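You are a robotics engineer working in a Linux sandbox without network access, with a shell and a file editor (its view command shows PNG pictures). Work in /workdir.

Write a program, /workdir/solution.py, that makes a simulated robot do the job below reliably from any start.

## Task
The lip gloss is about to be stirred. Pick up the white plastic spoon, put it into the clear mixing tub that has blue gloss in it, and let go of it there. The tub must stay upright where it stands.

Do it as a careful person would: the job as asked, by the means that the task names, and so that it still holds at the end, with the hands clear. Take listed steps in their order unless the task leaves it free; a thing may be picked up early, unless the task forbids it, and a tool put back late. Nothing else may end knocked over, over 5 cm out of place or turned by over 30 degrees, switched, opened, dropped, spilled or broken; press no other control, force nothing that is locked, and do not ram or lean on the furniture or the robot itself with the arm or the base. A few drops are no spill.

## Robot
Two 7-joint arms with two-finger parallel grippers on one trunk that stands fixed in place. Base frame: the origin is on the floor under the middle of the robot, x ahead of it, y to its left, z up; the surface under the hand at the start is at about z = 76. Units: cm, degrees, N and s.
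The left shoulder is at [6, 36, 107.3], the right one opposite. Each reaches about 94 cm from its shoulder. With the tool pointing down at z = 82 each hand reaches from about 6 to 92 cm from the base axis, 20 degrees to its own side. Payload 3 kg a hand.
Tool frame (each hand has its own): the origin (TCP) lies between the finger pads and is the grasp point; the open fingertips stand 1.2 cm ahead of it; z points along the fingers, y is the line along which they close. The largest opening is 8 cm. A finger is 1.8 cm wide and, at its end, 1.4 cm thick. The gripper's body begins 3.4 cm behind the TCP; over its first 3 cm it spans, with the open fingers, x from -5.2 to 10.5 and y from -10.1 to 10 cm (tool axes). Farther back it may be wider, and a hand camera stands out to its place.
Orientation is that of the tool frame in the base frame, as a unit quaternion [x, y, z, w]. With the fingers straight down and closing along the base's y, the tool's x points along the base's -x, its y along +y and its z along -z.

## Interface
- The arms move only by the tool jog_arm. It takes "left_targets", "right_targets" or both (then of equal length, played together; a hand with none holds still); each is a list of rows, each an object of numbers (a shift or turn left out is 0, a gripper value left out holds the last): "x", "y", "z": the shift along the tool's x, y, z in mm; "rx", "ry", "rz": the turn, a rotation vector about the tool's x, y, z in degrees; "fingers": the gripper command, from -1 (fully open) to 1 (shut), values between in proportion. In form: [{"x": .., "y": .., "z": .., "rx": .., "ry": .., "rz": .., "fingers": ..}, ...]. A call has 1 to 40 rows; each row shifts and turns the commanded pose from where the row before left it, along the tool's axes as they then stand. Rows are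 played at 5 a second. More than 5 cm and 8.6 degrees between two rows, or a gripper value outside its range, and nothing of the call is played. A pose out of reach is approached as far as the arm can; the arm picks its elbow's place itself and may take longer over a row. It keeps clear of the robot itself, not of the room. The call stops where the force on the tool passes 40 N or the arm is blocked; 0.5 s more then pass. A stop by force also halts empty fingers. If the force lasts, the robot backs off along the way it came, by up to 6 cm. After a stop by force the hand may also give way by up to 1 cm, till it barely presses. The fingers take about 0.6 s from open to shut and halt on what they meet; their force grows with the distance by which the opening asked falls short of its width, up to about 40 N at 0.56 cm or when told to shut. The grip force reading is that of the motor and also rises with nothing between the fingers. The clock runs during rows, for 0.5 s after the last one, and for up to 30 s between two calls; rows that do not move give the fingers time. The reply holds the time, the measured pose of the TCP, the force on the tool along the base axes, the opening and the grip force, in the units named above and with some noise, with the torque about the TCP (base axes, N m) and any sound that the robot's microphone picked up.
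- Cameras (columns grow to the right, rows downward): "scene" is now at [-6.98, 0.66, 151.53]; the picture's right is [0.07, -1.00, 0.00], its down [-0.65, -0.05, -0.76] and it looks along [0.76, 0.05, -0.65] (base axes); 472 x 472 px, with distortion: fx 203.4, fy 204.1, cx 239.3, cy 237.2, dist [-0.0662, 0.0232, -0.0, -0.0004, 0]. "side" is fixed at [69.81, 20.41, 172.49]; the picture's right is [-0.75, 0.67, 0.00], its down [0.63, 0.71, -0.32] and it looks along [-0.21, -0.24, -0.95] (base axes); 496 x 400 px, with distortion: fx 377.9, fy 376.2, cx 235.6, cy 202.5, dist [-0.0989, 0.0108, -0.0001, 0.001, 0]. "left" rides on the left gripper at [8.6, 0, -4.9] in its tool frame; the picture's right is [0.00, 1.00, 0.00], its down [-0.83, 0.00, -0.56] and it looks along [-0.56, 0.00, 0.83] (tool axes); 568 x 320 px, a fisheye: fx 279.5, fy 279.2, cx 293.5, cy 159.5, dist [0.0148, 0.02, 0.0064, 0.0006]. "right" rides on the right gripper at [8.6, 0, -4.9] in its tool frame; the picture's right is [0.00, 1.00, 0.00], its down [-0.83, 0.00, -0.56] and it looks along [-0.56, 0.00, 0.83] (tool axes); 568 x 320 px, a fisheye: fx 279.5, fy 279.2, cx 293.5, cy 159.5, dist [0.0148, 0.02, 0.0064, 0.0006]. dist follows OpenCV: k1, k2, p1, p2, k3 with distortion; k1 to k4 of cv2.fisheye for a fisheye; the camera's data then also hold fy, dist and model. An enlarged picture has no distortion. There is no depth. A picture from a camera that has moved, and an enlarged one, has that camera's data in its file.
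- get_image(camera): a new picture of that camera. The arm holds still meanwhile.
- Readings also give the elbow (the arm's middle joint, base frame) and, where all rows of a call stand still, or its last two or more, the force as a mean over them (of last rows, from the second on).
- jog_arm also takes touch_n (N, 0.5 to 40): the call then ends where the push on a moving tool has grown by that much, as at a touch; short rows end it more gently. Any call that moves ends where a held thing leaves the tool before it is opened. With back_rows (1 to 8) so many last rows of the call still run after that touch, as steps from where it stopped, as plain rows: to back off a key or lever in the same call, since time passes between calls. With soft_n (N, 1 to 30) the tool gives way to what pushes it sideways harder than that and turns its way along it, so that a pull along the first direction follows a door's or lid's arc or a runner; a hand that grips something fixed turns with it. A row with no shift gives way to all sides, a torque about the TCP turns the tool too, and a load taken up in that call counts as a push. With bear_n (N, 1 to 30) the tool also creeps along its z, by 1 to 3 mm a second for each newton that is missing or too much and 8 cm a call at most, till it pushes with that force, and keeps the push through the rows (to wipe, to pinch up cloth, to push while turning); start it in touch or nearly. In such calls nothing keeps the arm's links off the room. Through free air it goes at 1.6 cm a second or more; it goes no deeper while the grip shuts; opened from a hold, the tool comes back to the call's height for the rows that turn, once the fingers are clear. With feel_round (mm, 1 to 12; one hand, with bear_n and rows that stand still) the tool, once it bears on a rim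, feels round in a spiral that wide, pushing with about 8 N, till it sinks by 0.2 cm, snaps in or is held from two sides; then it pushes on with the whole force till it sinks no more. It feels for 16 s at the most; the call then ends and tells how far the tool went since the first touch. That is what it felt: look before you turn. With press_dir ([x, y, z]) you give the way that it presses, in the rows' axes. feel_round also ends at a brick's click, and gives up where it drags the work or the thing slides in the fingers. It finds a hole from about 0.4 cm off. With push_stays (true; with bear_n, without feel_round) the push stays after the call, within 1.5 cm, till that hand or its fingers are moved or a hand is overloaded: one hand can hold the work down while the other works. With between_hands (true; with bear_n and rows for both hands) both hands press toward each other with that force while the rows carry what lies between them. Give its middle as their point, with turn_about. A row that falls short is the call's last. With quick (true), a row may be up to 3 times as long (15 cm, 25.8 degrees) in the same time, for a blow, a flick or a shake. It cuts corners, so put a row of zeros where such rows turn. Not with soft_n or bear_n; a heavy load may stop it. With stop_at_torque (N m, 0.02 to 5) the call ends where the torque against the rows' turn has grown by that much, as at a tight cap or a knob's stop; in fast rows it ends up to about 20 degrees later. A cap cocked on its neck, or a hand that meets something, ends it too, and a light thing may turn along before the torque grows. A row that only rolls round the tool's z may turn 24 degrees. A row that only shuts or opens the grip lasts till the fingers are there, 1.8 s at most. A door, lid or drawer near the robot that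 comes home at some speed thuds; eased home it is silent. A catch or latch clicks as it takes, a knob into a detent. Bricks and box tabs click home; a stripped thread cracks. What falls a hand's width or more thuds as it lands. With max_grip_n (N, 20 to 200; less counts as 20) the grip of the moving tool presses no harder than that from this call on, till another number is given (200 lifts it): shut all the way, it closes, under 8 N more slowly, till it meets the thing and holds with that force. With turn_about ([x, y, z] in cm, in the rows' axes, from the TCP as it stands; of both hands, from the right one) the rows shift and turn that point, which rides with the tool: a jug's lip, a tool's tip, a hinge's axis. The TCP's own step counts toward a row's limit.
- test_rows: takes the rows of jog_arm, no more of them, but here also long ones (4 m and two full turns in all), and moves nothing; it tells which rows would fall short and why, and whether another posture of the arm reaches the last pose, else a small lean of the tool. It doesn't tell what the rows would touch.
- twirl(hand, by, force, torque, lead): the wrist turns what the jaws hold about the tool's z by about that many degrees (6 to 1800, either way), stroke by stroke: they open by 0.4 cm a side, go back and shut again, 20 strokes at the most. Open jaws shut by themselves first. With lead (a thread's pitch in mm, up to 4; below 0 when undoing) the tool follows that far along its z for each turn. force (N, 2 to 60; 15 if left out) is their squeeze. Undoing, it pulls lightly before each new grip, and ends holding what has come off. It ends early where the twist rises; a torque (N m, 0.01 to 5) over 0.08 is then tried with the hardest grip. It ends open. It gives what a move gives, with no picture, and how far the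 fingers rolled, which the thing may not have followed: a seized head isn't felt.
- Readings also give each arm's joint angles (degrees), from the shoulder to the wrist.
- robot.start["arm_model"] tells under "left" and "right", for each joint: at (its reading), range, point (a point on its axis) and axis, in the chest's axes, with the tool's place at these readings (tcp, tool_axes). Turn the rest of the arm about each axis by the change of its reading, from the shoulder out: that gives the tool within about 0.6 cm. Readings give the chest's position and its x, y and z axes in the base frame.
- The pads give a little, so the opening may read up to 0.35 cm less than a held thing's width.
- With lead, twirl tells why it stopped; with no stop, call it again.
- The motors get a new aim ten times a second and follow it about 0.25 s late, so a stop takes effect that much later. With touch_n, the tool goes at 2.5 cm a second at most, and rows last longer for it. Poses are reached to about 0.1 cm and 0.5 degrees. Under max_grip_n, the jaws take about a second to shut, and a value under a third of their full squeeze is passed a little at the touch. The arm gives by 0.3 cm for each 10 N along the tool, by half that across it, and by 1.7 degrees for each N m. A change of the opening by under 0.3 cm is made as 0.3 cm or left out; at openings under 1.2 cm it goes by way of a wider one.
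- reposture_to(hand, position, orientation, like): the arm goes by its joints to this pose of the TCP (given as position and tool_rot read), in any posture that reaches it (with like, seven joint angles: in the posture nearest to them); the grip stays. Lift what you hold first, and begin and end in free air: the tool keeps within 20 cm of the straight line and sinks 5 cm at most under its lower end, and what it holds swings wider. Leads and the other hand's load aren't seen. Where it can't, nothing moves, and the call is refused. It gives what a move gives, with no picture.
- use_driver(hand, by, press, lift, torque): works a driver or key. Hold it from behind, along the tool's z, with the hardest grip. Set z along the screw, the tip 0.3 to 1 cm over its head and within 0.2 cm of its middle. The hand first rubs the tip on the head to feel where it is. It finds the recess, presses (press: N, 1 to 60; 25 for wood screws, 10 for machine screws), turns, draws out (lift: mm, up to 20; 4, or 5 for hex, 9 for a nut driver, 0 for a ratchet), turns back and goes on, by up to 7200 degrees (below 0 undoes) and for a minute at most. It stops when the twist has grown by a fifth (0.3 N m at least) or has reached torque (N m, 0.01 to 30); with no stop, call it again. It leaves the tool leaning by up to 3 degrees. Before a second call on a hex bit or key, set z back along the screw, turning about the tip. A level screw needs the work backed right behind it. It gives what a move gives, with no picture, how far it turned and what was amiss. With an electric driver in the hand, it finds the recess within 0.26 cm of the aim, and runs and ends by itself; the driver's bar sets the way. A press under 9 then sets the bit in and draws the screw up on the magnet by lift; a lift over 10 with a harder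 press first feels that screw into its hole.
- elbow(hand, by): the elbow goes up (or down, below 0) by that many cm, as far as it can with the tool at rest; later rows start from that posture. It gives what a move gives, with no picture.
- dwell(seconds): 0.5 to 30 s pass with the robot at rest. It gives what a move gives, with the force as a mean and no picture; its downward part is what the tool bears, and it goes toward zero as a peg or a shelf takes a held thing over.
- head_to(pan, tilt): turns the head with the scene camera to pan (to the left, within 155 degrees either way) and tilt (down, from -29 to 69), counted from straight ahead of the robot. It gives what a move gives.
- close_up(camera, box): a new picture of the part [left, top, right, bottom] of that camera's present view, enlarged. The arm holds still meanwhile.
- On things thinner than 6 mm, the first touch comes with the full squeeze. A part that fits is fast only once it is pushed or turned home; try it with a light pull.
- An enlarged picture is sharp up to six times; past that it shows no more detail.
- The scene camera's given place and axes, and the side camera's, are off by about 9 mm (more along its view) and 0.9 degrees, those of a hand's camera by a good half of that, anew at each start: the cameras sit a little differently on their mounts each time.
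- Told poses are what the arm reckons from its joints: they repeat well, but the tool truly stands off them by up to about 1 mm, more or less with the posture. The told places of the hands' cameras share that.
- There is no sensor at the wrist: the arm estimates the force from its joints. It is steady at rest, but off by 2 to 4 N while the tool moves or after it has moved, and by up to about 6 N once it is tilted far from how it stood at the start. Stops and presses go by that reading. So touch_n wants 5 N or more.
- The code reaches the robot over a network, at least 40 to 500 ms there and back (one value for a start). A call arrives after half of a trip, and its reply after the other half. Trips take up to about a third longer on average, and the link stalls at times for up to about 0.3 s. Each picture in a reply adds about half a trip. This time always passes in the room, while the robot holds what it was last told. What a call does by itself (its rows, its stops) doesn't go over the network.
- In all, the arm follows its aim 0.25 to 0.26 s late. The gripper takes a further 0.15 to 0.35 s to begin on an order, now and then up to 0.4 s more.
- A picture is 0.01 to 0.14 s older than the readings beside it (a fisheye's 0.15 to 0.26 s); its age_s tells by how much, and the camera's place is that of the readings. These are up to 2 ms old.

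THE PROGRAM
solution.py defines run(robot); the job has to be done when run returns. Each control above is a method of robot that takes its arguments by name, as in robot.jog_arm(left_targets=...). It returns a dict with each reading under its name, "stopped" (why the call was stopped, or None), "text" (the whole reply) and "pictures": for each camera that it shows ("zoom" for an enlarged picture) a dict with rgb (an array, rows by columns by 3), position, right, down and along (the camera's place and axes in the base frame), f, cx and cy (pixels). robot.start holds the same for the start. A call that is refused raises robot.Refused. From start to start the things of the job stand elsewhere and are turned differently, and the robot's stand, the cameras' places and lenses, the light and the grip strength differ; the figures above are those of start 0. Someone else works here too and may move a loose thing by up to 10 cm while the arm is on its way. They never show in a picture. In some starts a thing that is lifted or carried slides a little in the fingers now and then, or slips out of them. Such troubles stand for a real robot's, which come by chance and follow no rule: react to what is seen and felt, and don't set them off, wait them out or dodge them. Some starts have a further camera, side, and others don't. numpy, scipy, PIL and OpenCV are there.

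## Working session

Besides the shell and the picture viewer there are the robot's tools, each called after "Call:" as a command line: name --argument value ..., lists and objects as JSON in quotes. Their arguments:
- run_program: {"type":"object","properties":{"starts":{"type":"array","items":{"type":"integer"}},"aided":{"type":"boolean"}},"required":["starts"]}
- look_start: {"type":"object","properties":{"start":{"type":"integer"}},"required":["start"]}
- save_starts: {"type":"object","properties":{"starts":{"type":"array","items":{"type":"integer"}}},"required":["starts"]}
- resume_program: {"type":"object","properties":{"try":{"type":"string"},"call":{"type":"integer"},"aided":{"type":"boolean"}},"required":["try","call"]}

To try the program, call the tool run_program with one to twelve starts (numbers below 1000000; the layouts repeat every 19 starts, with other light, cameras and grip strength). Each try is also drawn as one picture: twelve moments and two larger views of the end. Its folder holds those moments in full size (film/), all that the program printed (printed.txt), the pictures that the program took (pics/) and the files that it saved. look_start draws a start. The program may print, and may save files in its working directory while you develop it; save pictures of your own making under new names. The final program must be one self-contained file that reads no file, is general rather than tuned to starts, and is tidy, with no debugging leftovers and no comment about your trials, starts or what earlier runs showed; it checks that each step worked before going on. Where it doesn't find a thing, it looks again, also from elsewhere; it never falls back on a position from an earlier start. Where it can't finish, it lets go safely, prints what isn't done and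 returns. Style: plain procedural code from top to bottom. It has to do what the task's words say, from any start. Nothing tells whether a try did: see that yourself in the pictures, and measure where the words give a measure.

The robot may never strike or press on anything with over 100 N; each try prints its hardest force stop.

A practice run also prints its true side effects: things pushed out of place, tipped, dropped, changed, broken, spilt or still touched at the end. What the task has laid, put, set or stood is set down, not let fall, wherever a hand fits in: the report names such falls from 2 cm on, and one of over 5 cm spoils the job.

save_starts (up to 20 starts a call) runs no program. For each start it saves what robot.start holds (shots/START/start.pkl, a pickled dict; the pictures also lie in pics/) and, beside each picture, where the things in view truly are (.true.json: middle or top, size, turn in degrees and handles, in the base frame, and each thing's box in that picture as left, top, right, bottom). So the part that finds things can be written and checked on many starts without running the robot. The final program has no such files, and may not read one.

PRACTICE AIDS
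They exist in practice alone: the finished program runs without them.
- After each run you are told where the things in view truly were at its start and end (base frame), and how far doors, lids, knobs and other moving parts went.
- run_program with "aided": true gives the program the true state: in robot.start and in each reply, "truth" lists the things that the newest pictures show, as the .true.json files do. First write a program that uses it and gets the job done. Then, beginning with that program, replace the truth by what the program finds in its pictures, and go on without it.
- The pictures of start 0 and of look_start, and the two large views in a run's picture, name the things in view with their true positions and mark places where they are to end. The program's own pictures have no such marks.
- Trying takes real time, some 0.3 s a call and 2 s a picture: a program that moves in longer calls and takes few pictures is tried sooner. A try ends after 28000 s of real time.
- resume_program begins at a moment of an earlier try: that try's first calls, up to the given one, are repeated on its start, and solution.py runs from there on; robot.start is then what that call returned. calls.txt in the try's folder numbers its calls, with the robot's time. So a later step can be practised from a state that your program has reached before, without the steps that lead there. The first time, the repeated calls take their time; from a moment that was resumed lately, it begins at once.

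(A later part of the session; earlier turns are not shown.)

```bash
cd /workdir && wc -l full.py && cat full.py
```

```text
697 full.py
"""Put the white plastic spoon into the clear tub that holds the blue gloss.

Lengths are in cm and angles in degrees. A hand's pose is (position, yaw, tilt): yaw is the heading of the side
of the hand that faces away from its camera, and tilt lowers that side. A spoon's pose is (bowl, yaw, pitch):
bowl is the point under its bowl, yaw is the heading from handle to bowl, and pitch raises the handle.
"""
import itertools

import cv2
import numpy as np
from scipy import ndimage
from scipy.spatial.transform import Rotation

UP = np.array([0.0, 0.0, 1.0])
TABLE = 76.0
WORK_AREA = np.array([60.0, 0.0, TABLE])
TRAVEL_LEVEL = TABLE + 15.0
ATTEMPTS = 16

SIDES = {"left": 1, "right": -1}
SHOULDERS = {hand: np.array([6.0, 36.0 * side, 107.3]) for hand, side in SIDES.items()}
PARK = np.array([38.0, 42.0, 112.0])
PARK_JOINTS = [0, -43, 0, 150, 0, 73, 0]
WRIST_SWING = 165.0
FINGERTIP = 1.2
OPEN = 3.2
WIDE = 4.4
# The hand's outermost points, in the tool frame: fingers, body, the box on its back and the camera.
HAND_POINTS = np.array(
    [[x, y, z] for x in (-0.9, 0.9) for y, z in [(-5.5, -2.6), (-3.6, 1.2), (3.6, 1.2), (5.5, -2.6)]]
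    + [[x, y, z] for x in (-2.5, 2.5) for y in np.linspace(-10, 10, 9) for z in (-3.4, -6)]
    + [[x, y, z] for x in (-5.2, 7, 11) for y in (-2.5, 0, 2.5) for z in (-4.5, -6, -8.5)])
# One side of what a held spoon's handle and the fingers cover in the hand's own picture.
HELD_OUTLINE = np.array([[6.5, 0.65, 1.0], [1.3, 0.65, 1.0], [0.9, 0.6, 1.15], [0.9, 2, 1.15], [0.9, 2.1, -0.3], [0.9, 5, -3]])

GLOSS_LEVEL = TABLE + 1.4
GLOSS_HALF_SIZES = np.array([4.35, 4.7])
RIM_LEVEL = TABLE + 7.4
RIM_RADIUS = 7.8
FOOT_RADIUS = 5.4
WALL_SLOPE = 0.42
TIP_FROM_MIDDLE = 3.3

# The spoon's outline: distance from the bowl's tip, half width, height over what it lies on.
SPOON = np.array([
    [0.0, 0.05, 0.7], [0.2, 0.35, 0.7], [0.7, 0.72, 0.7], [1.2, 0.97, 0.7], [1.9, 1.16, 0.7], [2.9, 1.22, 0.7],
    [3.4, 1.17, 0.7], [3.9, 0.95, 0.67], [4.5, 0.6, 0.65], [5.2, 0.45, 0.68], [6.3, 0.41, 0.85], [7.3, 0.43, 0.8],
    [8.3, 0.45, 0.7], [9.3, 0.46, 0.6], [10.3, 0.48, 0.5], [11.0, 0.49, 0.44], [11.7, 0.5, 0.37], [12.4, 0.51, 0.3],
    [13.0, 0.52, 0.25], [13.5, 0.52, 0.2], [13.95, 0.38, 0.17], [14.15, 0.2, 0.15], [14.2, 0.05, 0.15]])
WHOLE_SPOON = np.split(np.arange(len(SPOON)), [3, 7, 10, 15, 20])
ABOVE_GLOSS = WHOLE_SPOON[2:]
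BEHIND_FINGERS = WHOLE_SPOON[4:]
SPOON_TINT = np.array([0.0, 0.05, 0.18])
BOWL_AT = 2.4
GRIP_AT = 9.0
# A grasp is (distance from the spoon's tip, turn of the hand against the spoon, lean of the hand).
GRASPS = list(itertools.product((GRIP_AT, 5.5, 12.8, BOWL_AT), (0, 180, 35, -35, 145, -145), (0, -20, 20, -40, 40)))
PLAIN_GRASP = (GRIP_AT, 0, 0)

readings = {}
hand_yaws = {}
camera_shifts = {}
missed_grasps = []


# ---------------------------------------------------------------- geometry

def heading(degrees):
    angle = np.radians(degrees)
    return np.stack([np.cos(angle), np.sin(angle), 0 * angle], -1)


def bearing(start, end):
    return np.degrees(np.arctan2(end[1] - start[1], end[0] - start[0]))


def apart(first, second):
    """The distance as seen from above."""
    return np.linalg.norm((first - second)[..., :2], axis=-1)


def unwrap(angle, near):
    return near + (angle - near + 180) % 360 - 180


def tool_rotation(yaw, tilt):
    return Rotation.from_euler("ZY", [yaw, 180 + tilt], degrees=True)


def spoon_axes(yaws, pitches):
    """Columns: toward the bowl, to the left, out of the hollow side."""
    return Rotation.from_euler("ZY", np.stack(np.broadcast_arrays(yaws, pitches), -1), degrees=True).as_matrix()


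def spoon_point(spoon, from_tip, height=0.0):
    bowl, yaw, pitch = spoon
    return bowl + spoon_axes(yaw, pitch) @ [BOWL_AT - from_tip, 0, height]


def level_grid(centre, half, step):
    ticks = np.arange(-half, half + step / 2, step)
    x, y = np.meshgrid(ticks, ticks, indexing="ij")
    return centre + np.stack([x, y, 0 * x], -1)


def search(score, spreads, count=500):
    """The offsets that score best and their score, found by narrowing a cloud of trials."""
    random, bound = np.random.default_rng(0), 3 * np.array(spreads)
    best, spread = np.zeros(len(spreads)), np.diag(np.square(spreads))
    for _ in range(9):
        trials = random.multivariate_normal(best, spread, count, check_valid="ignore").clip(-bound, bound)
        leaders = trials[np.argsort(-score(trials))[:30]]
        best, spread = leaders.mean(0), 2 * np.cov(leaders.T)
    return best, score(best[None])[0]


# ---------------------------------------------------------------- pictures

def project(pic, points):
    axes = np.array([pic["right"], pic["down"], pic["along"]])
    x, y, z = np.moveaxis((points - pic["position"]) @ axes.T, -1, 0)
    k = pic.get("dist")
    if pic.get("model") == "fisheye":
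        radius = np.hypot(x, y) + 1e-9
        angle = np.arctan2(radius, z)
        scale = angle * np.polyval([k[3], k[2], k[1], k[0], 1], angle ** 2) / radius
    else:
        z = np.maximum(z, 1e-3)
        scale = (1 if k is None else np.polyval([k[4], k[1], k[0], 1], (x * x + y * y) / z ** 2)) / z
    return pic["f"] * x * scale + pic["cx"], pic.get("fy", pic["f"]) * y * scale + pic["cy"]


def sample(pic, image, points):
    """The image's values where the points show; NaN outside the picture."""
    column, row = project(pic, points)
    return ndimage.map_coordinates(image, [row, column], order=1, cval=np.nan, output=np.float32)


def log_colours(pic):
    return np.log(cv2.GaussianBlur(pic["rgb"].astype(np.float32), (0, 0), 0.8) + 6)


def whiteness(pic):
    colours = log_colours(pic) - SPOON_TINT
    return colours.min(2) - 0.7 * colours.max(2)


def blueness(pic):
    """High on the gloss; NaN where the picture's own hand and the spoon in it are in the way."""
    red, green, blue = np.moveaxis(log_colours(pic), -1, 0)
    image = blue - np.maximum(red, green) - np.abs(red - green)
    if "hidden" in pic:
        cv2.fillPoly(image, [np.stack(project(pic, pic["hidden"]), -1).astype(np.int32)], float("nan"))
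    return image


def camera_shift(pic, position, axes, opening):
    """How far a hand's camera sits off its told place (tool axes), from where the pads show, and the fit's score."""
    grey = log_colours(pic).mean(2)
    back = [[0.9, opening / 2 + 0.9, z] for z in np.linspace(-0.2, 0.85, 6)]
    tip = [[0.9, opening / 2 + y, 1.0] for y in np.linspace(0.2, 0.75, 4)]
    outward = 0.07 * np.array([[0, 1, 0]] * len(back) + [[0, 0, 1]] * len(tip))
    both_fingers = np.array([[[1, 1, 1]], [[1, -1, 1]]])

    def score(shifts):
        outside, inside = [sample(pic, grey, position + (points * both_fingers - shifts[:, None, None]) @ axes.T)
                           for points in (np.array(back + tip) + outward, np.array(back + tip) - outward)]
        return np.tanh(np.nan_to_num(outside - inside) / 0.8).mean((1, 2))

    return search(score, [0.55, 0.45, 0.65], 5000)


def spoon_match(pic, white, bowls, yaws, pitches, margin, parts):
    """Near 1 for a pose at which each of those parts of the outline is whiter just inside than just outside."""
    slope = np.gradient(SPOON[:, :2], axis=0)
    outward = np.stack([-slope[:, 1], slope[:, 0], 0 * slope[:, 0]], 1) / np.linalg.norm(slope, axis=1)[:, None]
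    to_base = spoon_axes(yaws, pitches).transpose(0, 2, 1)[:, None]
    both_sides = np.array([[[-1, 1, 1]], [[-1, -1, 1]]])
    inside, outside = [sample(pic, white, bowls[..., None, None, :] + ((points - [BOWL_AT, 0, 0]) * both_sides) @ to_base)
                       for points in (SPOON - margin * outward, SPOON + margin * outward)]
    edges = np.tanh(np.nan_to_num(inside - outside) / 0.25)
    scores = np.array([(edges.min(1) + edges.mean(1))[:, part].mean(1) / 2 for part in parts])
    return (scores.min(0) + scores.mean(0)) / 2


def fit_spoon(pic, white, spoon, margin, parts, rise):
    """Refine a spoon's pose, letting its height change by about rise. One that looks level is kept level."""
    bowl, yaw, pitch = spoon
    sight = pic["position"] - bowl
    ways = np.array([heading(yaw), heading(yaw + 90), sight / sight[2]])

    def score(offsets):
        bowls = bowl + offsets[:, :3] @ ways
        sunk = np.maximum(TABLE - 0.3 - bowls[:, 2], 0)
        return spoon_match(pic, white, bowls, yaw + offsets[:, 3], pitch + offsets[:, 4], margin, parts) - sunk

    best, value = search(score, [0.6, 0.3, rise, 2.5, 5 if pitch else 0])
    return (bowl + best[:3] @ ways, yaw + best[3], pitch + best[4] if pitch + best[4] > 12 else 0.0), value


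def find_spoon(pic, centre, half, parts=WHOLE_SPOON):
    """The likeliest white spoon, lying or leaning, with its bowl in the square about centre, and its score."""
    white, step = whiteness(pic), 0.4
    grid = level_grid(centre + 0.9 * UP, half, step)
    top = np.nan_to_num(sample(pic, white, grid) - np.median(white))
    xx, yy, xy = [ndimage.gaussian_filter(top, 1.1 / step, order=order) for order in [(2, 0), (0, 2), (1, 1)]]
    blobs = -(xx + yy) / 2 - np.hypot((xx - yy) / 2, xy)
    peaks = blobs == ndimage.maximum_filter(blobs, 7)
    yaws, pitches, slides = np.array(list(itertools.product(np.arange(0.0, 360, 3), [0, 22, 32, 42], [-0.5, 0.5]))).T
    guesses = []
    for peak in grid[peaks][np.argsort(-blobs[peaks])[:60]]:
        bowls = peak - 0.7 * UP + slides[:, None] * heading(yaws)
        scores = spoon_match(pic, white, bowls, yaws, pitches, 0.42, parts)
        for leaning in (False, True):
            index = np.argmax(scores * ((pitches > 0) == leaning))
            guesses.append(((bowls[index], yaws[index], pitches[index]), scores[index]))
    guesses.sort(key=lambda guess: -guess[1])
    margin, rise = (0.17, 0.5) if np.linalg.norm(pic["position"] - centre) < 38 else (0.3, 0.0)
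    fits = [fit_spoon(pic, white, spoon, margin, parts, rise) for spoon, _ in guesses[:6]]
    return max(fits, key=lambda fit: fit[1] - 0.04 * (fit[0][2] > 0))


def fit_gloss(pic, guess, spread, margin):
    """Refine the middle of the gloss by the edge of its rounded square; also gives the fit's score."""
    blue, angles = blueness(pic), np.arange(0.0, 360, 6)
    radii = (np.abs(heading(angles)[:, :2] / GLOSS_HALF_SIZES) ** 3).sum(1) ** (-1 / 3)

    def score(offsets):
        middles, rays = guess + offsets * [1, 1, 0], heading(angles + offsets[:, 2:])
        inside, outside = [sample(pic, blue, middles[:, None] + (radii + shift)[:, None] * rays) for shift in (-margin, margin)]
        return np.tanh(np.nan_to_num(inside - outside) / 0.3).mean(1)

    best, value = search(score, [spread, spread, 30])
    return guess + best * [1, 1, 0], value


def find_gloss(pic, centre, half):
    """The middle of the blue gloss in the square about centre, or None; also how strongly it shows."""
    step = 0.5
    grid = level_grid(np.array([*centre[:2], GLOSS_LEVEL]), half, step)
    top = np.clip(sample(pic, blueness(pic), grid), 0, 0.7)
    small, large = [ndimage.gaussian_filter(np.nan_to_num(top), size / step)
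                    / ndimage.gaussian_filter(1.0 - np.isnan(top), size / step).clip(0.4) for size in (2.5, 6)]
    patches = small - large
    rough, _ = fit_gloss(pic, grid.reshape(-1, 3)[patches.argmax()], 2.0, 0.9)
    middle, value = fit_gloss(pic, rough, 0.4, 0.4)
    return (middle, patches.max() * value) if patches.max() > 0.11 and value > 0.35 else (None, 0.0)


def gloss_stayed(before, now, tub):
    """Whether the gloss that shows past the fingers is where an earlier picture had it."""
    grid = level_grid(tub, 8, 0.25)
    blues = np.array([sample(pic, blueness(pic), grid) for pic in (before, now)])
    first, second = blues[:, ~np.isnan(blues).any(0)] > 0.35
    print("   stayed", (first != second).sum(), (first & second).sum())  # DEV
    return (first != second).sum() < (first & second).sum() + 20


def bare_spot(pic, start, home, tub, hands):
    """A place near start and well within the hands' reach that looks, all round, like the surface at home."""
    grid = level_grid(WORK_AREA, 60, 1.0)
    colours = np.stack([sample(pic, channel, grid) for channel in np.moveaxis(log_colours(pic), -1, 0)], -1)
    change = np.nan_to_num(colours - np.nanmedian(colours[apart(grid, home) < 6], axis=0), nan=9.0)
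    unlike = ndimage.gaussian_filter(np.ptp(change, axis=2) + 0.5 * np.abs(change.mean(2)), 1.0)
    cost = ndimage.maximum_filter(unlike, footprint=apart(level_grid(np.zeros(3), 10, 1.0), 0) <= 10) ** 2
    cost += 0.002 * apart(grid, start) + 0.1 * np.maximum(26 - apart(grid, tub), 0)
    for hand in hands:
        cost += 0.1 * np.maximum(np.abs(apart(grid, SHOULDERS[hand]) - 54) - 15, 0)
    return grid.reshape(-1, 3)[cost.argmin()]


def held_spoon(pic, position, axes):
    """The held spoon's tip (tool frame) and droop, from how its handle shows; None if it doesn't sit as it should."""
    white = whiteness(pic)
    yaw, tilt = np.degrees([np.arctan2(-axes[0, 1], axes[1, 1]), np.arctan2(axes[2, 0], -axes[2, 2])])

    def poses(offsets):
        slides, shifts, droops = offsets.T
        grips = position + np.stack([slides, shifts, 0 * slides + FINGERTIP], 1) @ axes.T
        return grips + (GRIP_AT - BOWL_AT) * spoon_axes(yaw, tilt + droops)[:, :, 0], yaw, tilt + droops

    best, value = search(lambda offsets: spoon_match(pic, white, *poses(offsets), 0.06, BEHIND_FINGERS), [1, 0.07, 12], 3000)
    bowls, _, pitches = poses(best[None])
    print("   held", np.round(best, 2), round(value, 2))  # DEV
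    if value < 0.35 or not -1.5 < best[0] < 1.5 or not -14 < best[2] < 32:
        return None
    return (spoon_point((bowls[0], yaw, pitches[0]), 0, SPOON[0, 2]) - position) @ axes, best[2]


# ---------------------------------------------------------------- the arms

def hand_frame(hand):
    return np.array(readings[hand + "_position"]), Rotation.from_quat(readings[hand + "_tool_rot"]).as_matrix()


def hand_pose(hand):
    """Position, yaw (counted on through full turns) and tilt."""
    position, axes = hand_frame(hand)
    hand_yaws[hand] = unwrap(np.degrees(np.arctan2(-axes[0, 1], axes[1, 1])), hand_yaws.get(hand, 0.0))
    return position, hand_yaws[hand], np.degrees(np.arctan2(axes[2, 0], -axes[2, 2]))


def wrist_yaw(hand, position, yaw):
    """The yaw within the wrist's swing at that position that comes nearest to the wanted one."""
    middle = bearing(SHOULDERS[hand], position) - 45 * SIDES[hand]
    return np.clip(unwrap(yaw, middle), middle - WRIST_SWING, middle + WRIST_SWING)


def rows_along(hand, way, step, turn):
    position, yaw, tilt = hand_pose(hand)
    rotation, rows = Rotation.from_quat(readings[hand + "_tool_rot"]), []
    for goal, goal_yaw, goal_tilt in way:
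        count = int(max(np.linalg.norm(goal - position) / step, np.hypot(goal_yaw - yaw, goal_tilt - tilt) / turn)) + 1
        for share in np.arange(1, count + 1) / count:
            following = tool_rotation(yaw + share * (goal_yaw - yaw), tilt + share * (goal_tilt - tilt))
            shift = rotation.inv().apply(goal - position) * 10 / count
< truncated lines 319-378 >
    if np.abs(np.subtract(readings[hand + "_joint angles"], PARK_JOINTS)).max() > 25:
        try:
            readings.update(robot.reposture_to(hand=hand, position=goal.tolist(), orientation=[0, 1, 0, 0], like=PARK_JOINTS))
            hand_yaws[hand] = 0.0
            log(hand)  # DEV
        except robot.Refused as refusal:
            print("The arm keeps its posture:", refusal)
    set_fingers(robot, hand, OPEN)


# ---------------------------------------------------------------- the steps

def table_views(robot):
    """Sets of pictures of the table: from the head, then from the side camera, then from the hands."""
    for pan in (0, 30, -30):
        readings.update(robot.head_to(pan=pan, tilt=48))
        pics = [robot.get_image(camera="scene")["pictures"]["scene"]]
        size = np.array(pics[0]["rgb"].shape[1::-1])
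        for turn in (-27, 0, 27):
            middle, half = np.array(project(pics[0], 60 * heading(pan + turn) + TABLE * UP)), 0.36 * pics[0]["f"]
            box = np.clip([middle - half, middle + half], 0, size).astype(int).ravel().tolist()
            pics.append(robot.close_up(camera="scene", box=box)["pictures"]["zoom"])
        yield pics
    if "side" in robot.start["pictures"]:
        yield [robot.get_image(camera="side")["pictures"]["side"]]
    for hand, side in SIDES.items():
        pics = []
        for x, y in [(45, 30), (45, 0), (62, 0), (62, 30)]:
            move(robot, hand, [(np.array([x, y * side, TABLE + 30]), 0.0, 0.0)])
            pics.append(look(robot, hand))
        park(robot, hand)
        yield pics


def survey(robot):
    """The tub's middle, the spoon's pose (each None if it shows nowhere) and an overview of the table."""
    tub = spoon = overview = None
    for pics in table_views(robot):
        overview, half = (pics[0], 48) if overview is None else (overview, 70)
        if tub is None:
            tub, _ = max((find_gloss(pic, WORK_AREA, 60) for pic in pics), key=lambda found: found[1])
        if spoon is None:
            found, score = max((find_spoon(pic, WORK_AREA - [8, 0, 0], half) for pic in pics), key=lambda found: found[1])
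            spoon = found if score > 0.62 else None
            print("   survey", show(found), round(score, 2), "tub", tub)  # DEV
        if tub is not None and spoon is not None:
            break
    return tub, spoon, overview


def grasp_pose(hand, spoon, grasp):
    """The hand's pose for that grasp, with the fingertips level with the spoon's underside."""
    from_tip, turn, lean = grasp
    _, yaw, pitch = spoon
    position = spoon_point(spoon, from_tip, np.abs(heading(lean)) @ [FINGERTIP, 0.9, 0])
    return position, wrist_yaw(hand, position, yaw + turn), lean + pitch * np.cos(np.radians(turn))


def backed(pose, distance):
    """The pose drawn back along the fingers."""
    position, yaw, tilt = pose
    return position - tool_rotation(yaw, tilt).apply([0, 0, distance]), yaw, tilt


def stays_clear(pose, spoon, tub):
    """Whether the hand, coming to the pose along its fingers, keeps off the tub and its body off the table."""
    points = np.array([backed(pose, distance)[0] + tool_rotation(*pose[1:]).apply(HAND_POINTS) for distance in range(9)])
    low = points[points[..., 2] < RIM_LEVEL + 0.6]
    wall = np.minimum(FOOT_RADIUS + WALL_SLOPE * (low[:, 2] - TABLE), RIM_RADIUS)
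    return (apart(low, tub) > wall + 0.6).all() and points[0, 8:, 2].min() > spoon[0][2] + 0.6


def awkwardness(grasp):
    """Low for an upright grasp square to the middle of the handle; high for one that keeps missing."""
    from_tip, turn, lean = grasp
    slant = 40 * (turn % 180 > 0) + abs(lean) * (4 if from_tip == BOWL_AT else 1)
    return 6 * abs(from_tip - GRIP_AT) + slant + 100 * (missed_grasps.count(grasp) // 2)


def choose_grasp(robot, hands, spoon, tub, spare_reach):
    """The first of the hands that has room and reach for the plainest possible grasp, and that grasp; or two Nones."""
    for grasp, hand in itertools.product(sorted(GRASPS, key=awkwardness), hands):
        position, yaw, tilt = grasp_pose(hand, spoon, grasp)
        if apart(position, SHOULDERS[hand]) < 86 and stays_clear((position, yaw, tilt), spoon, tub):
            farther = (position + spare_reach * heading(bearing(SHOULDERS[hand], position)), yaw, tilt)
            if in_reach(robot, hand, [backed(farther, 14), farther]):
                return hand, grasp
    return None, None


def close_in(robot, hand, spoon, tub, grasp):
    """Come down over the spoon, looking until it lies where expected. Gives spoon, tub and grasp anew, or None."""
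    for height, ahead in [(20, 5), (10, 1.5), (10, 1.5), (10, 1.5)]:
        middle, (_, yaw, tilt) = spoon_point(spoon, 7.0), grasp_pose(hand, spoon, (*grasp[:2], 0))
        move(robot, hand, [(middle + tool_rotation(yaw, tilt).apply([ahead, 0, -height]), yaw, tilt)])
        if readings["stopped"]:
            return None
        pic = look(robot, hand)
        spoon, score = find_spoon(pic, np.array([*middle[:2], TABLE]), 8 + height)
        print("   hover", show(spoon), round(score, 2))  # DEV
        if score < 0.58:
            return None
        gloss, _ = find_gloss(pic, tub, 15)
        tub = tub if gloss is None else gloss
        _, grasp = choose_grasp(robot, [hand], spoon, tub, 0)
        print("   grasp", grasp, "gloss", gloss)  # DEV
        if grasp is None:
            return None
        if height < 20 and apart(spoon_point(spoon, 7.0), middle) < 2:
            return spoon, tub, grasp
    return None


def pick_up(robot, hand, spoon, tub, grasp):
    """Lower the fingers round the spoon till they touch what it lies on, and grip; tells whether they hold it."""
    pose = grasp_pose(hand, spoon, grasp)
    if grasp[0] == BOWL_AT or grasp[1] % 180:
        set_fingers(robot, hand, WIDE)
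    if not move(robot, hand, [backed(pose, 9 + abs(pose[2]) / 12), backed(pose, 1.4)], step=2.5):
        return False
    if not move(robot, hand, [pose if spoon[2] else backed(pose, -0.6)], step=0.11, touch_n=6):
        position = hand_pose(hand)[0]
        if not readings["stopped"] or np.linalg.norm(position - pose[0]) > 1.2:
            return False
        move(robot, hand, [(position + 0.1 * UP, *pose[1:])])
    set_fingers(robot, hand, 0)
    if not holding(hand):
        set_fingers(robot, hand, OPEN)
    middle = spoon_point(spoon, 7.0)
    if 5 < apart(middle, tub) < 17:
        # Draw out from under the overhanging rim.
        move(robot, hand, [(hand_pose(hand)[0] + 5 * heading(bearing(tub, middle)) + 3 * UP, *pose[1:])], step=1)
    return holding(hand)


def carry(robot, hand, tub, way):
    """Lift the spoon clear and take it through the poses; tells whether it is still in the hand and nothing was met."""
    if not holding(hand):
        return False
    position, yaw, tilt = hand_pose(hand)
    clear = max(position[2], TRAVEL_LEVEL) if apart(position, tub) < 25 else max(position[2], TABLE + 4.5)
    move(robot, hand, [(np.array([*position[:2], clear]), yaw, tilt)] + way, step=3)
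    return holding(hand) and not readings["stopped"]


def lay_down(robot, hand, tub, spots, yaw, tilt):
    """Lay the spoon on the first of the spots at which the fingers feel a surface, and let go."""
    for spot in spots:
        turned = wrist_yaw(hand, spot, yaw)
        carry(robot, hand, tub, [(np.array([*spot[:2], max(hand_pose(hand)[0][2], TABLE + 8)]), turned, tilt)])
        if not holding(hand):
            break
        if move(robot, hand, [(np.array([*spot[:2], TABLE + 3.5]), turned, tilt)], step=1, touch_n=8):
            move(robot, hand, [(np.array([*spot[:2], TABLE + 0.5]), turned, tilt)], step=0.17, touch_n=6)
        if readings["stopped"]:
            position, turned, _ = hand_pose(hand)
            move(robot, hand, [(position + 0.2 * UP, turned, tilt)])
            break
    set_fingers(robot, hand, OPEN)


def tub_view(hand, tub):
    """The pose from which the hand's camera looks down into the tub, with a held spoon's bowl toward the shoulder."""
    yaw = bearing(SHOULDERS[hand], tub) - 180 * SIDES[hand]
    return np.array([*tub[:2], TRAVEL_LEVEL + 2]) + 3.5 * heading(yaw), yaw, 30.0


def release_pose(robot, hand, tub, pic):
    """The hand's pose with the held spoon's bowl in the gloss and its handle just over the far rim, or None."""
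    held = held_spoon(pic, *hand_frame(hand))
    if held is None:
        return None
    tip, droop = held
    yaw = tub_view(hand, tub)[1]
    for pitch in (39, 45, 51, 57):
        tilt = min(pitch - droop, 53)
        position = tub + TIP_FROM_MIDDLE * heading(yaw) - 0.1 * UP - tool_rotation(yaw, tilt).apply(tip)
        if in_reach(robot, hand, [(position + 8.5 * UP - heading(yaw), yaw, tilt), (position - heading(yaw), yaw, tilt)]):
            return position, yaw, tilt
    return None


def put_in(robot, hand, tub):
    """Lower the held spoon into the tub and let go. Gives the tub's middle as last seen, and whether it let go."""
    for _ in range(5):
        if not carry(robot, hand, tub, [tub_view(hand, tub)]):
            break
        view = look(robot, hand)
        gloss, _ = find_gloss(view, tub, 22)
        print("   gloss", gloss, _)  # DEV
        if gloss is None:
            break
        centred, tub = apart(gloss, tub) < 4.5, gloss
        if not centred:
            continue
        pose = release_pose(robot, hand, tub, view)
        if pose is None:
            break
        if not move(robot, hand, [(pose[0] + 8.5 * UP, *pose[1:])], step=2):
            continue
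        pic = look(robot, hand)
        pose = release_pose(robot, hand, tub, pic)
        if pose is None or not gloss_stayed(view, pic, tub):
            continue
        move(robot, hand, [(pose[0] + 8 * UP, *pose[1:]), pose], step=0.5, touch_n=7)
        arrived = holding(hand) and np.linalg.norm(hand_pose(hand)[0] - pose[0]) < 1.2
        if arrived and gloss_stayed(view, look(robot, hand), tub):
            set_fingers(robot, hand, 2.6)
            return tub, True
    return tub, False


def spoon_in_tub(robot, hand, tub):
    """Look into the tub with the empty hand. Gives the spoon's pose if it shows inside, else None."""
    rise(robot, hand, TRAVEL_LEVEL)
    if readings[hand + "_opening"] < 2:
        set_fingers(robot, hand, OPEN)
    for lift in (0, 5):
        position, yaw, tilt = tub_view(hand, tub)
        move(robot, hand, [(position + lift * UP, yaw, tilt)])
        pic = look(robot, hand)
        gloss, _ = find_gloss(pic, tub, 22)
        if gloss is not None:
            tub = gloss
            spoon, score = find_spoon(pic, tub - 0.5 * UP, 6, ABOVE_GLOSS)
            print("   in tub", gloss, show(spoon), round(score, 2))  # DEV
            if score > 0.68 and apart(spoon_point(spoon, 7.0), tub) < 4.5:
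                return spoon
    return None


def deliver(robot, hand, tub):
    """Carry the spoon to the tub and set it down in it. Gives the tub's middle and whether the spoon is seen inside."""
    position, yaw, _ = tub_view(hand, tub)
    if not carry(robot, hand, tub, [(position + 20 * heading(yaw) - 2 * UP, yaw, 0.0)]):
        return tub, False
    for _ in range(4):
        tub, let_go = put_in(robot, hand, tub)
        spoon = None if holding(hand) else spoon_in_tub(robot, hand, tub)
        if spoon is None:
            break
        if let_go:
            return tub, True
        # It slipped in by itself: if it leans bowl down and within reach, take it again to set it down properly.
        pose = grasp_pose(hand, spoon, PLAIN_GRASP)
        if apart(spoon[0], tub) > 3.5 or not in_reach(robot, hand, [backed(pose, 12), pose]):
            print("The spoon slipped into the tub and is left as it fell.")
            return tub, True
        pick_up(robot, hand, spoon, tub, PLAIN_GRASP)
    return tub, False


def run(robot):
    readings.update(robot.start)
    hand_yaws.clear()
    missed_grasps.clear()
    camera_shifts.update({hand: (np.zeros(3), 0.5) for hand in SIDES})
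    home, trouble = None, "the spoon could not be brought there"

    for _ in range(ATTEMPTS):
        for hand in SIDES:
            park(robot, hand)
        tub, spoon, overview = survey(robot)
        if tub is None:
            trouble = "the tub with the blue gloss was not found"
            break
        hands = sorted(SIDES, key=lambda hand: apart(SHOULDERS[hand], tub))
        placer = hands[0]
        if spoon is None or apart(spoon_point(spoon, 7.0), tub) < 5:
            trouble = "the white spoon was not found" if spoon_in_tub(robot, placer, tub) is None else None
            break

        # The hand nearer to the tub takes the spoon if it can; otherwise the other one brings it within its reach.
        hand, grasp = choose_grasp(robot, hands, spoon, tub, 3)
        if hand is None:
            trouble = "neither hand can get at the spoon"
            break
        near_view = close_in(robot, hand, spoon, tub, grasp)
        if near_view is None:
            continue
        spoon, tub, grasp = near_view
        if not pick_up(robot, hand, spoon, tub, grasp):
            missed_grasps.append(grasp)
            continue
        missed_grasps.clear()
        home = spoon_point(spoon, 7.0) if home is None else home

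        if hand == placer and grasp == PLAIN_GRASP and spoon[2] == 0:
            tub, inside = deliver(robot, hand, tub)
            if inside:
                trouble = None
                break
        if holding(hand):
            spot = bare_spot(overview, hand_pose(hand)[0], home, tub, {hand, placer})
            print("   spot", spot)  # DEV
            lay_down(robot, hand, tub, [spot, home], 0.0, grasp[2])

    for hand in SIDES:
        park(robot, hand)
    print(f"Not done: the spoon is not in the tub; {trouble}." if trouble else "Done: the spoon is in the tub.")


def show(spoon):  # DEV
    return f"mid {np.round(spoon_point(spoon, 7.1), 2)} yaw {spoon[1]:.1f} pitch {spoon[2]:.0f}"  # DEV


def log(hand, goal=None):  # DEV
    p, yaw, tilt = hand_pose(hand)  # DEV
    T = {t["name"]: t for t in readings.get("truth", [])}  # DEV
    s = f"{readings['t']:.1f} {hand[0]} {np.round(p, 1)} y{yaw:.0f} t{tilt:.0f} o{readings[hand + '_opening']} g{readings[hand + '_gripper_force']:.0f} q{np.round(readings[hand + '_joint angles']).astype(int).tolist()}"  # DEV
    if goal is not None: s += f" e{np.linalg.norm(goal[0] - p):.1f}/{np.hypot(goal[1] - yaw, goal[2] - tilt):.0f}"  # DEV
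    if readings["stopped"]: s += f" F{readings[hand + '_force'][2]:.0f} STOP " + readings["stopped"].split(";")[0][11:]  # DEV
    for n in ("plastic spoon", "mixing tub"):  # DEV
        if n in T: s += f" |{T[n]['centre']} {T[n]['yaw']:.0f} {T[n]['tilt']}"  # DEV
    with open("log.txt", "a") as f: f.write(s + "\n")  # DEV


def print(*a):  # DEV
    import builtins  # DEV
    with open("log.txt", "a") as f: builtins.print(*a, file=f)  # DEV
    if not str(a[0]).startswith(" "): builtins.print(*a)  # DEV
```

```bash
cd /workdir && sed -n 312,385p full.py; cat brief.py; ls; ls runs
```

```text
    for goal, goal_yaw, goal_tilt in way:
        count = int(max(np.linalg.norm(goal - position) / step, np.hypot(goal_yaw - yaw, goal_tilt - tilt) / turn)) + 1
        for share in np.arange(1, count + 1) / count:
            following = tool_rotation(yaw + share * (goal_yaw - yaw), tilt + share * (goal_tilt - tilt))
            shift = rotation.inv().apply(goal - position) * 10 / count
            twist = (rotation.inv() * following).as_rotvec(degrees=True)
            rows.append(dict(zip(["x", "y", "z", "rx", "ry", "rz"], map(float, [*shift, *twist]))))
            rotation = following
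        position, yaw, tilt = goal, goal_yaw, goal_tilt
    return rows


def in_reach(robot, hand, way):
    return "fall short" not in robot.test_rows(**{hand + "_targets": rows_along(hand, way, 15, 30)})["text"]


def move(robot, hand, way, step=4.0, **limits):
    """Go through the poses; tells whether the hand got to the last one without a stop."""
    rows = rows_along(hand, way, step, 7.5) + [{}]
    for first in range(0, len(rows), 20):
        readings.update(robot.jog_arm(**{hand + "_targets": rows[first:first + 20]}, **limits))
        position, yaw, tilt = hand_pose(hand)
        if readings["stopped"]:
            break
    goal, goal_yaw, goal_tilt = way[-1]
    log(hand, way[-1])  # DEV
    return not readings["stopped"] and np.linalg.norm(goal - position) < 0.6 and np.hypot(goal_yaw - yaw, goal_tilt - tilt) < 4


def set_fingers(robot, hand, opening):
    readings.update(robot.jog_arm(**{hand + "_targets": [{"fingers": 1 - opening / 4}, {}, {}]}))
    log(hand)  # DEV


def holding(hand):
    return readings[hand + "_opening"] > 0.3 and readings[hand + "_gripper_force"] > 8


def look(robot, hand):
    """A picture from the hand's camera, with the camera's place put right by the best view of the fingers so far."""
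    readings.update(robot.get_image(camera=hand))
    pic = dict(readings["pictures"][hand])
    position, axes = hand_frame(hand)
    if not holding(hand):
        fit = camera_shift(pic, position, axes, readings[hand + "_opening"])
        camera_shifts[hand] = max(camera_shifts[hand], fit, key=lambda fit: fit[1])
        print("   shift", np.round(fit[0], 2), round(fit[1], 2))  # DEV
    else:
        pic["hidden"] = position + np.vstack([HELD_OUTLINE, np.flipud(HELD_OUTLINE) * [1, -1, 1]]) @ axes.T
    pic["position"] = pic["position"] + axes @ camera_shifts[hand][0]
    return pic


def rise(robot, hand, level):
    position, yaw, tilt = hand_pose(hand)
    return position[2] > level - 0.5 or move(robot, hand, [(np.array([*position[:2], level]), yaw, tilt)], step=2.5)


def park(robot, hand):
    """Take the empty hand up and aside, out of the head camera's view, and bring the arm into its usual posture."""
    goal = PARK * [1, SIDES[hand], 1]
    if np.linalg.norm(hand_pose(hand)[0] - goal) < 1:
        return
    rise(robot, hand, TRAVEL_LEVEL + 4)
    move(robot, hand, [(goal, 0.0, 0.0)])
    if np.abs(np.subtract(readings[hand + "_joint angles"], PARK_JOINTS)).max() > 25:
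        try:
            readings.update(robot.reposture_to(hand=hand, position=goal.tolist(), orientation=[0, 1, 0, 0], like=PARK_JOINTS))
            hand_yaws[hand] = 0.0
            log(hand)  # DEV
        except robot.Refused as refusal:
            print("The arm keeps its posture:", refusal)
    set_fingers(robot, hand, OPEN)

import sys,re
for d in sys.argv[1:]:
    print('==',d)
    for l in open(d+'/log.txt'):
        if 'shift' in l or 'changed by as much' in l and ' t-0 ' in l+'' and False: continue
        l=re.sub(r' q\[[^]]*\]','',l.rstrip()); l=l.replace('the force on the tool changed by as much as was asked','touch').replace('(left hand): ','').replace('(right hand): ','')
        l=re.sub(r'\s+',' ',l)
        keep=l.startswith(' ') or ('STOP' in l and 'touch' not in l) or re.search(r' e(0\.[6-9]|[1-9])|/[4-9]|/\d\d',l) or (' o0.' in l and ' e' not in l) or not l[0].isdigit()
        if keep: print(l[:150])
b2.sh
base1.py
brief.py
dev.py
exp_drop.py
exp_drop2.py
exp_stop.py
exp_tail.py
full.py
full_v1.py
lib0.py
log.txt
mont.py
moved.py
per.py
pics
runs
shots
solution.py
start0
summ.py
t1.py
t2.py
t3.py
t4.py
t5.py
t6.py
t7.py
t8.py
t9.py
tile.py
truth.py
v
002_start1
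003_start14
004_start0
004_start5
004_start6
005_start1
005_start2
005_start3
005_start4
005_start7
005_start8
006_start1
006_start14
006_start4
007_start19
007_start21
007_start22
007_start24
007_start25
007_start26
007_start27
007_start28
007_start29
007_start30
007_start31
007_start32
008_start19
008_start21
008_start28
009_start10
009_start11
009_start12
009_start13
009_start15
009_start16
009_start17
009_start18
009_start9
010_start10
010_start11
010_start12
010_start13
010_start17
010_start21
010_start22
010_start9
011_start10
011_start11
011_start12
011_start13
011_start21
011_start22
012_start10
012_start11
012_start13
012_start21
012_start22
012_start24
012_start26
013_start10
013_start11
013_start27
013_start29
013_start30
013_start31
014_start1001
014_start1002
014_start1003
014_start1004
014_start1005
014_start1006
014_start1007
014_start1008
015_start1007
016_start10
016_start12
016_start15
016_start22
016_start25
```

```bash
cd /workdir && cat exp_drop2.py; cat b2.sh; for s in 10 22; do echo == $s; ls runs/016_start$s; awk '/DROP/{f=1} f' runs/016_start$s/log.txt | grep -v shift | sed -E 's/ q\[[^]]*\]//' | cut -c1-170 | head -40; done
```

```text
_put_in = put_in
_done = []


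def put_in(robot, hand, tub):
    if _done:
        return _put_in(robot, hand, tub)
    _done.append(1)
    if not carry(robot, hand, tub, [tub_view(hand, tub)]):
        return tub, False
    view = look(robot, hand)
    tub, _ = find_gloss(view, tub, 22)
    pose = release_pose(robot, hand, tub, view)
    h = np.random.default_rng().uniform(3, 8.5)
    print("   DROP height", round(h, 2))
    move(robot, hand, [(pose[0] + 8.5 * UP, *pose[1:]), (pose[0] + h * UP, *pose[1:])], step=2)
    set_fingers(robot, hand, 2.0)
    robot.dwell(seconds=1)
    set_fingers(robot, hand, 0)
    return tub, False
n=$1; shift
python3 brief.py "$@" | awk -v N=$n '/==/{print;f=0;n=0} /DROP/{f=1} f&&n<N{print;n++}' | sed -E 's/([0-9]\.[0-9]{2})[0-9]+/\1/g; s/ \|\[[^|]*79\.9\] -7[67] 0$//' | cut -c1-130
== 10
calls.txt
film
film.png
log.txt
pics
printed.txt
solution.py
   DROP height 7.02
37.7 l [83.5  8.9 90.1] y-199 t32 o0.71 g38 e0.1/0 |[82.9, 9.1, 88.3] 161 28 |[81.0, 10.0, 79.9] -76 0
39.1 l [83.5  8.9 90.1] y-199 t32 o2.01 g0 |[82.7, 9.3, 80.2] 161 29 |[81.0, 10.0, 79.9] -76 0
42.1 l [83.5  8.9 90.1] y-199 t32 o0.0 g28 |[82.7, 9.3, 80.2] 161 29 |[81.0, 10.0, 79.9] -76 0
43.1 l [83.5  8.9 91. ] y-199 t32 o0.0 g28 e0.0/0 |[82.7, 9.3, 80.2] 161 29 |[81.0, 10.0, 79.9] -76 0
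44.9 l [83.5  8.9 91. ] y-199 t32 o3.19 g0 |[82.7, 9.3, 80.2] 161 29 |[81.0, 10.0, 79.9] -76 0
46.1 l [77.4 11.1 93. ] y-200 t30 o3.19 g0 e0.1/0 |[82.7, 9.3, 80.2] 161 29 |[81.0, 10.0, 79.9] -76 0
   in tub [80.73122949  9.76618615 77.4       ] mid [82.79  8.95 80.12] yaw 160.8 pitch 38 0.88
49.1 l [82.7  9.  83.3] y-199 t38 o3.19 g0 e0.0/0 |[82.7, 9.3, 80.2] 161 29 |[81.0, 10.0, 79.9] -76 0
52.5 l [83.4  8.7 82.2] y-199 t38 o3.19 g0 e0.1/0 |[82.7, 9.3, 80.2] 161 29 |[81.0, 10.0, 79.9] -76 0
54.1 l [83.4  8.7 82.2] y-199 t38 o0.71 g38 |[82.6, 9.0, 80.2] 161 29 |[81.0, 10.0, 79.9] -76 0
56.1 l [77.4 11.  93. ] y-199 t30 o0.71 g38 e0.0/0 |[76.3, 11.5, 91.1] 161 21 |[81.0, 10.0, 79.9] -76 0
   gloss [80.77746928  9.83230431 77.4       ] 0.14801635158961796
   held [-0.06 -0.01 -5.85] 0.93
58.2 l [83.9  8.7 91.8] y-199 t45 o0.74 g38 e0.0/0 |[83.3, 9.0, 89.7] 161 36 |[81.0, 10.0, 79.9] -76 0
   held [-0.05 -0.02 -3.74] 0.67
   stayed 2 2
63.0 l [84.   8.6 83.3] y-199 t43 o0.74 g38 e0.1/0 |[83.3, 8.9, 81.2] 161 34 |[81.0, 10.0, 79.9] -76 0
   stayed 4 9
64.7 l [84.   8.6 83.3] y-199 t43 o2.64 g0 |[83.4, 8.8, 80.4] 161 31 |[81.0, 10.0, 79.9] -76 0
66.3 l [84.   8.7 91. ] y-199 t43 o2.64 g0 e0.1/0 |[83.4, 8.8, 80.4] 161 31 |[81.0, 10.0, 79.9] -76 0
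67.5 l [77.5 11.  93. ] y-199 t30 o2.64 g0 e0.1/0 |[83.4, 8.8, 80.4] 161 31 |[81.0, 10.0, 79.9] -76 0
   in tub [80.79204156  9.74684807 77.4       ] mid [83.23  8.67 80.86] yaw 160.9 pitch 40 0.9
69.2 l [77.5 11.1 95. ] y-199 t30 o2.64 g0 e0.1/0 |[83.4, 8.8, 80.4] 161 31 |[81.0, 10.0, 79.9] -76 0
76.0 l [ 38.   42.  112.1] y-0 t0 o2.64 g0 e0.1/0 |[83.4, 8.8, 80.4] 161 31 |[81.0, 10.0, 79.9] -76 0
77.4 l [ 38.   42.  112.1] y-0 t0 o3.22 g0 |[83.4, 8.8, 80.4] 161 31 |[81.0, 10.0, 79.9] -76 0
Done: the spoon is in the tub.
== 22
calls.txt
film
film.png
log.txt
pics
printed.txt
solution.py
   DROP height 5.05
140.6 l [84.  13.9 88.4] y-196 t46 o0.71 g43 e0.1/0 |[83.5, 14.2, 86.2] 164 44 |[81.0, 15.0, 79.9] -76 0
142.2 l [84.  13.9 88.4] y-196 t46 o2.02 g0 |[84.6, 13.1, 80.9] 156 35 |[81.0, 15.0, 79.9] -76 0
145.4 l [84.  13.9 88.4] y-196 t46 o0.0 g32 |[84.6, 13.1, 80.9] 156 35 |[81.0, 15.0, 79.9] -76 0
146.6 l [84.1 14.  91. ] y-196 t46 o0.0 g32 e0.1/0 |[84.6, 13.1, 80.9] 156 35 |[81.0, 15.0, 79.9] -76 0
148.2 l [84.1 14.  91. ] y-196 t46 o3.19 g0 |[84.6, 13.1, 80.9] 156 35 |[81.0, 15.0, 79.9] -76 0
149.6 l [77.3 15.8 93. ] y-196 t30 o3.19 g0 e0.1/0 |[84.6, 13.1, 80.9] 156 35 |[81.0, 15.0, 79.9] -76 0
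   in tub [80.82812757 14.72164828 77.4       ] mid [84.41 12.93 82.31] yaw 157.9 pitch 52 0.75
152.9 l [83.5 13.3 85.3] y-202 t52 o3.19 g0 e0.1/0 |[84.6, 13.1, 80.9] 156 35 |[81.0, 15.0, 79.9] -76 0
156.5 l [84.6 12.8 84.6] y-202 t52 o3.19 g0 e0.1/0 |[84.6, 13.1, 80.9] 156 35 |[81.0, 15.0, 79.9] -76 0
158.1 l [84.6 12.8 84.6] y-202 t52 o0.0 g33 |[84.6, 13.1, 80.9] 156 35 |[81.0, 15.0, 79.9] -76 0
159.7 l [84.6 12.8 84.6] y-202 t52 o3.19 g0 |[84.6, 13.1, 80.9] 156 35 |[81.0, 15.0, 79.9] -76 0
161.1 l [84.6 12.8 90.9] y-202 t52 o3.19 g0 e0.1/0 |[84.6, 13.1, 80.9] 156 35 |[81.0, 15.0, 79.9] -76 0
162.7 l [77.4 15.9 93.1] y-196 t30 o3.19 g0 e0.1/1 |[84.6, 13.1, 80.9] 156 35 |[81.0, 15.0, 79.9] -76 0
   in tub [80.79549494 14.72553638 77.4       ] mid [84.77 12.72 80.15] yaw 157.1 pitch 36 0.7
165.7 l [84.8 12.8 83.3] y-202 t36 o3.19 g0 e0.1/1 |[84.8, 12.8, 80.8] 157 35 |[81.2, 14.6, 79.9] -75 1
169.1 l [85.5 12.3 82.2] y-203 t36 o3.19 g0 e0.1/0 |[85.4, 12.2, 80.8] 158 33 |[81.7, 13.9, 80.0] -73 2
170.7 l [85.5 12.3 82.2] y-203 t36 o0.65 g43 |[85.3, 12.4, 80.8] 157 35 |[81.6, 14.0, 79.9] -73 0
172.8 l [77.4 15.9 93. ] y-196 t30 o0.65 g43 e0.1/0 |[76.9, 15.9, 91.7] 164 29 |[81.6, 14.0, 79.9] -73 0
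   gloss [81.52231193 13.81756864 77.4       ] 0.15806335818601208
   held [ 0.75  0.04 -2.23] 0.85
174.9 l [84.2 13.1 91.3] y-196 t41 o0.69 g42 e0.1/0 |[84.0, 13.1, 89.9] 164 40 |[81.6, 14.0, 79.9] -73 0
   held [0.81 0.05 2.13] 0.46
   stayed 6 54
179.8 l [84.3 13.1 83. ] y-197 t37 o0.69 g44 e0.1/0 |[84.0, 13.2, 81.6] 164 35 |[81.6, 14.0, 79.9] -73 0
   stayed 15 80
181.5 l [84.3 13.1 83. ] y-197 t37 o2.6 g0 |[84.2, 13.3, 80.4] 165 31 |[81.6, 14.0, 79.9] -73 0
183.1 l [84.3 13.  91. ] y-197 t37 o2.6 g0 e0.1/0 |[84.2, 13.3, 80.4] 165 31 |[81.6, 14.0, 79.9] -73 0
184.2 l [78.2 14.8 93. ] y-196 t30 o2.6 g0 e0.0/0 |[84.2, 13.3, 80.4] 165 31 |[81.6, 14.0, 79.9] -73 0
   in tub [81.40245514 13.76782534 77.4       ] mid [84.06 12.96 80.56] yaw 164.7 pitch 37 0.88
185.9 l [78.2 14.8 95. ] y-196 t30 o2.6 g0 e0.1/0 |[84.2, 13.3, 80.4] 165 31 |[81.6, 14.0, 79.9] -73 0
192.7 l [ 38.1  42.2 112. ] y-0 t-0 o2.6 g0 e0.2/0 |[84.2, 13.3, 80.4] 165 31 |[81.6, 14.0, 79.9] -73 0
194.7 l [ 38.1  42.2 112. ] y-0 t-0 o3.19 g0 |[84.2, 13.3, 80.4] 165 31 |[81.6, 14.0, 79.9] -73 0
Done: the spoon is in the tub.
```

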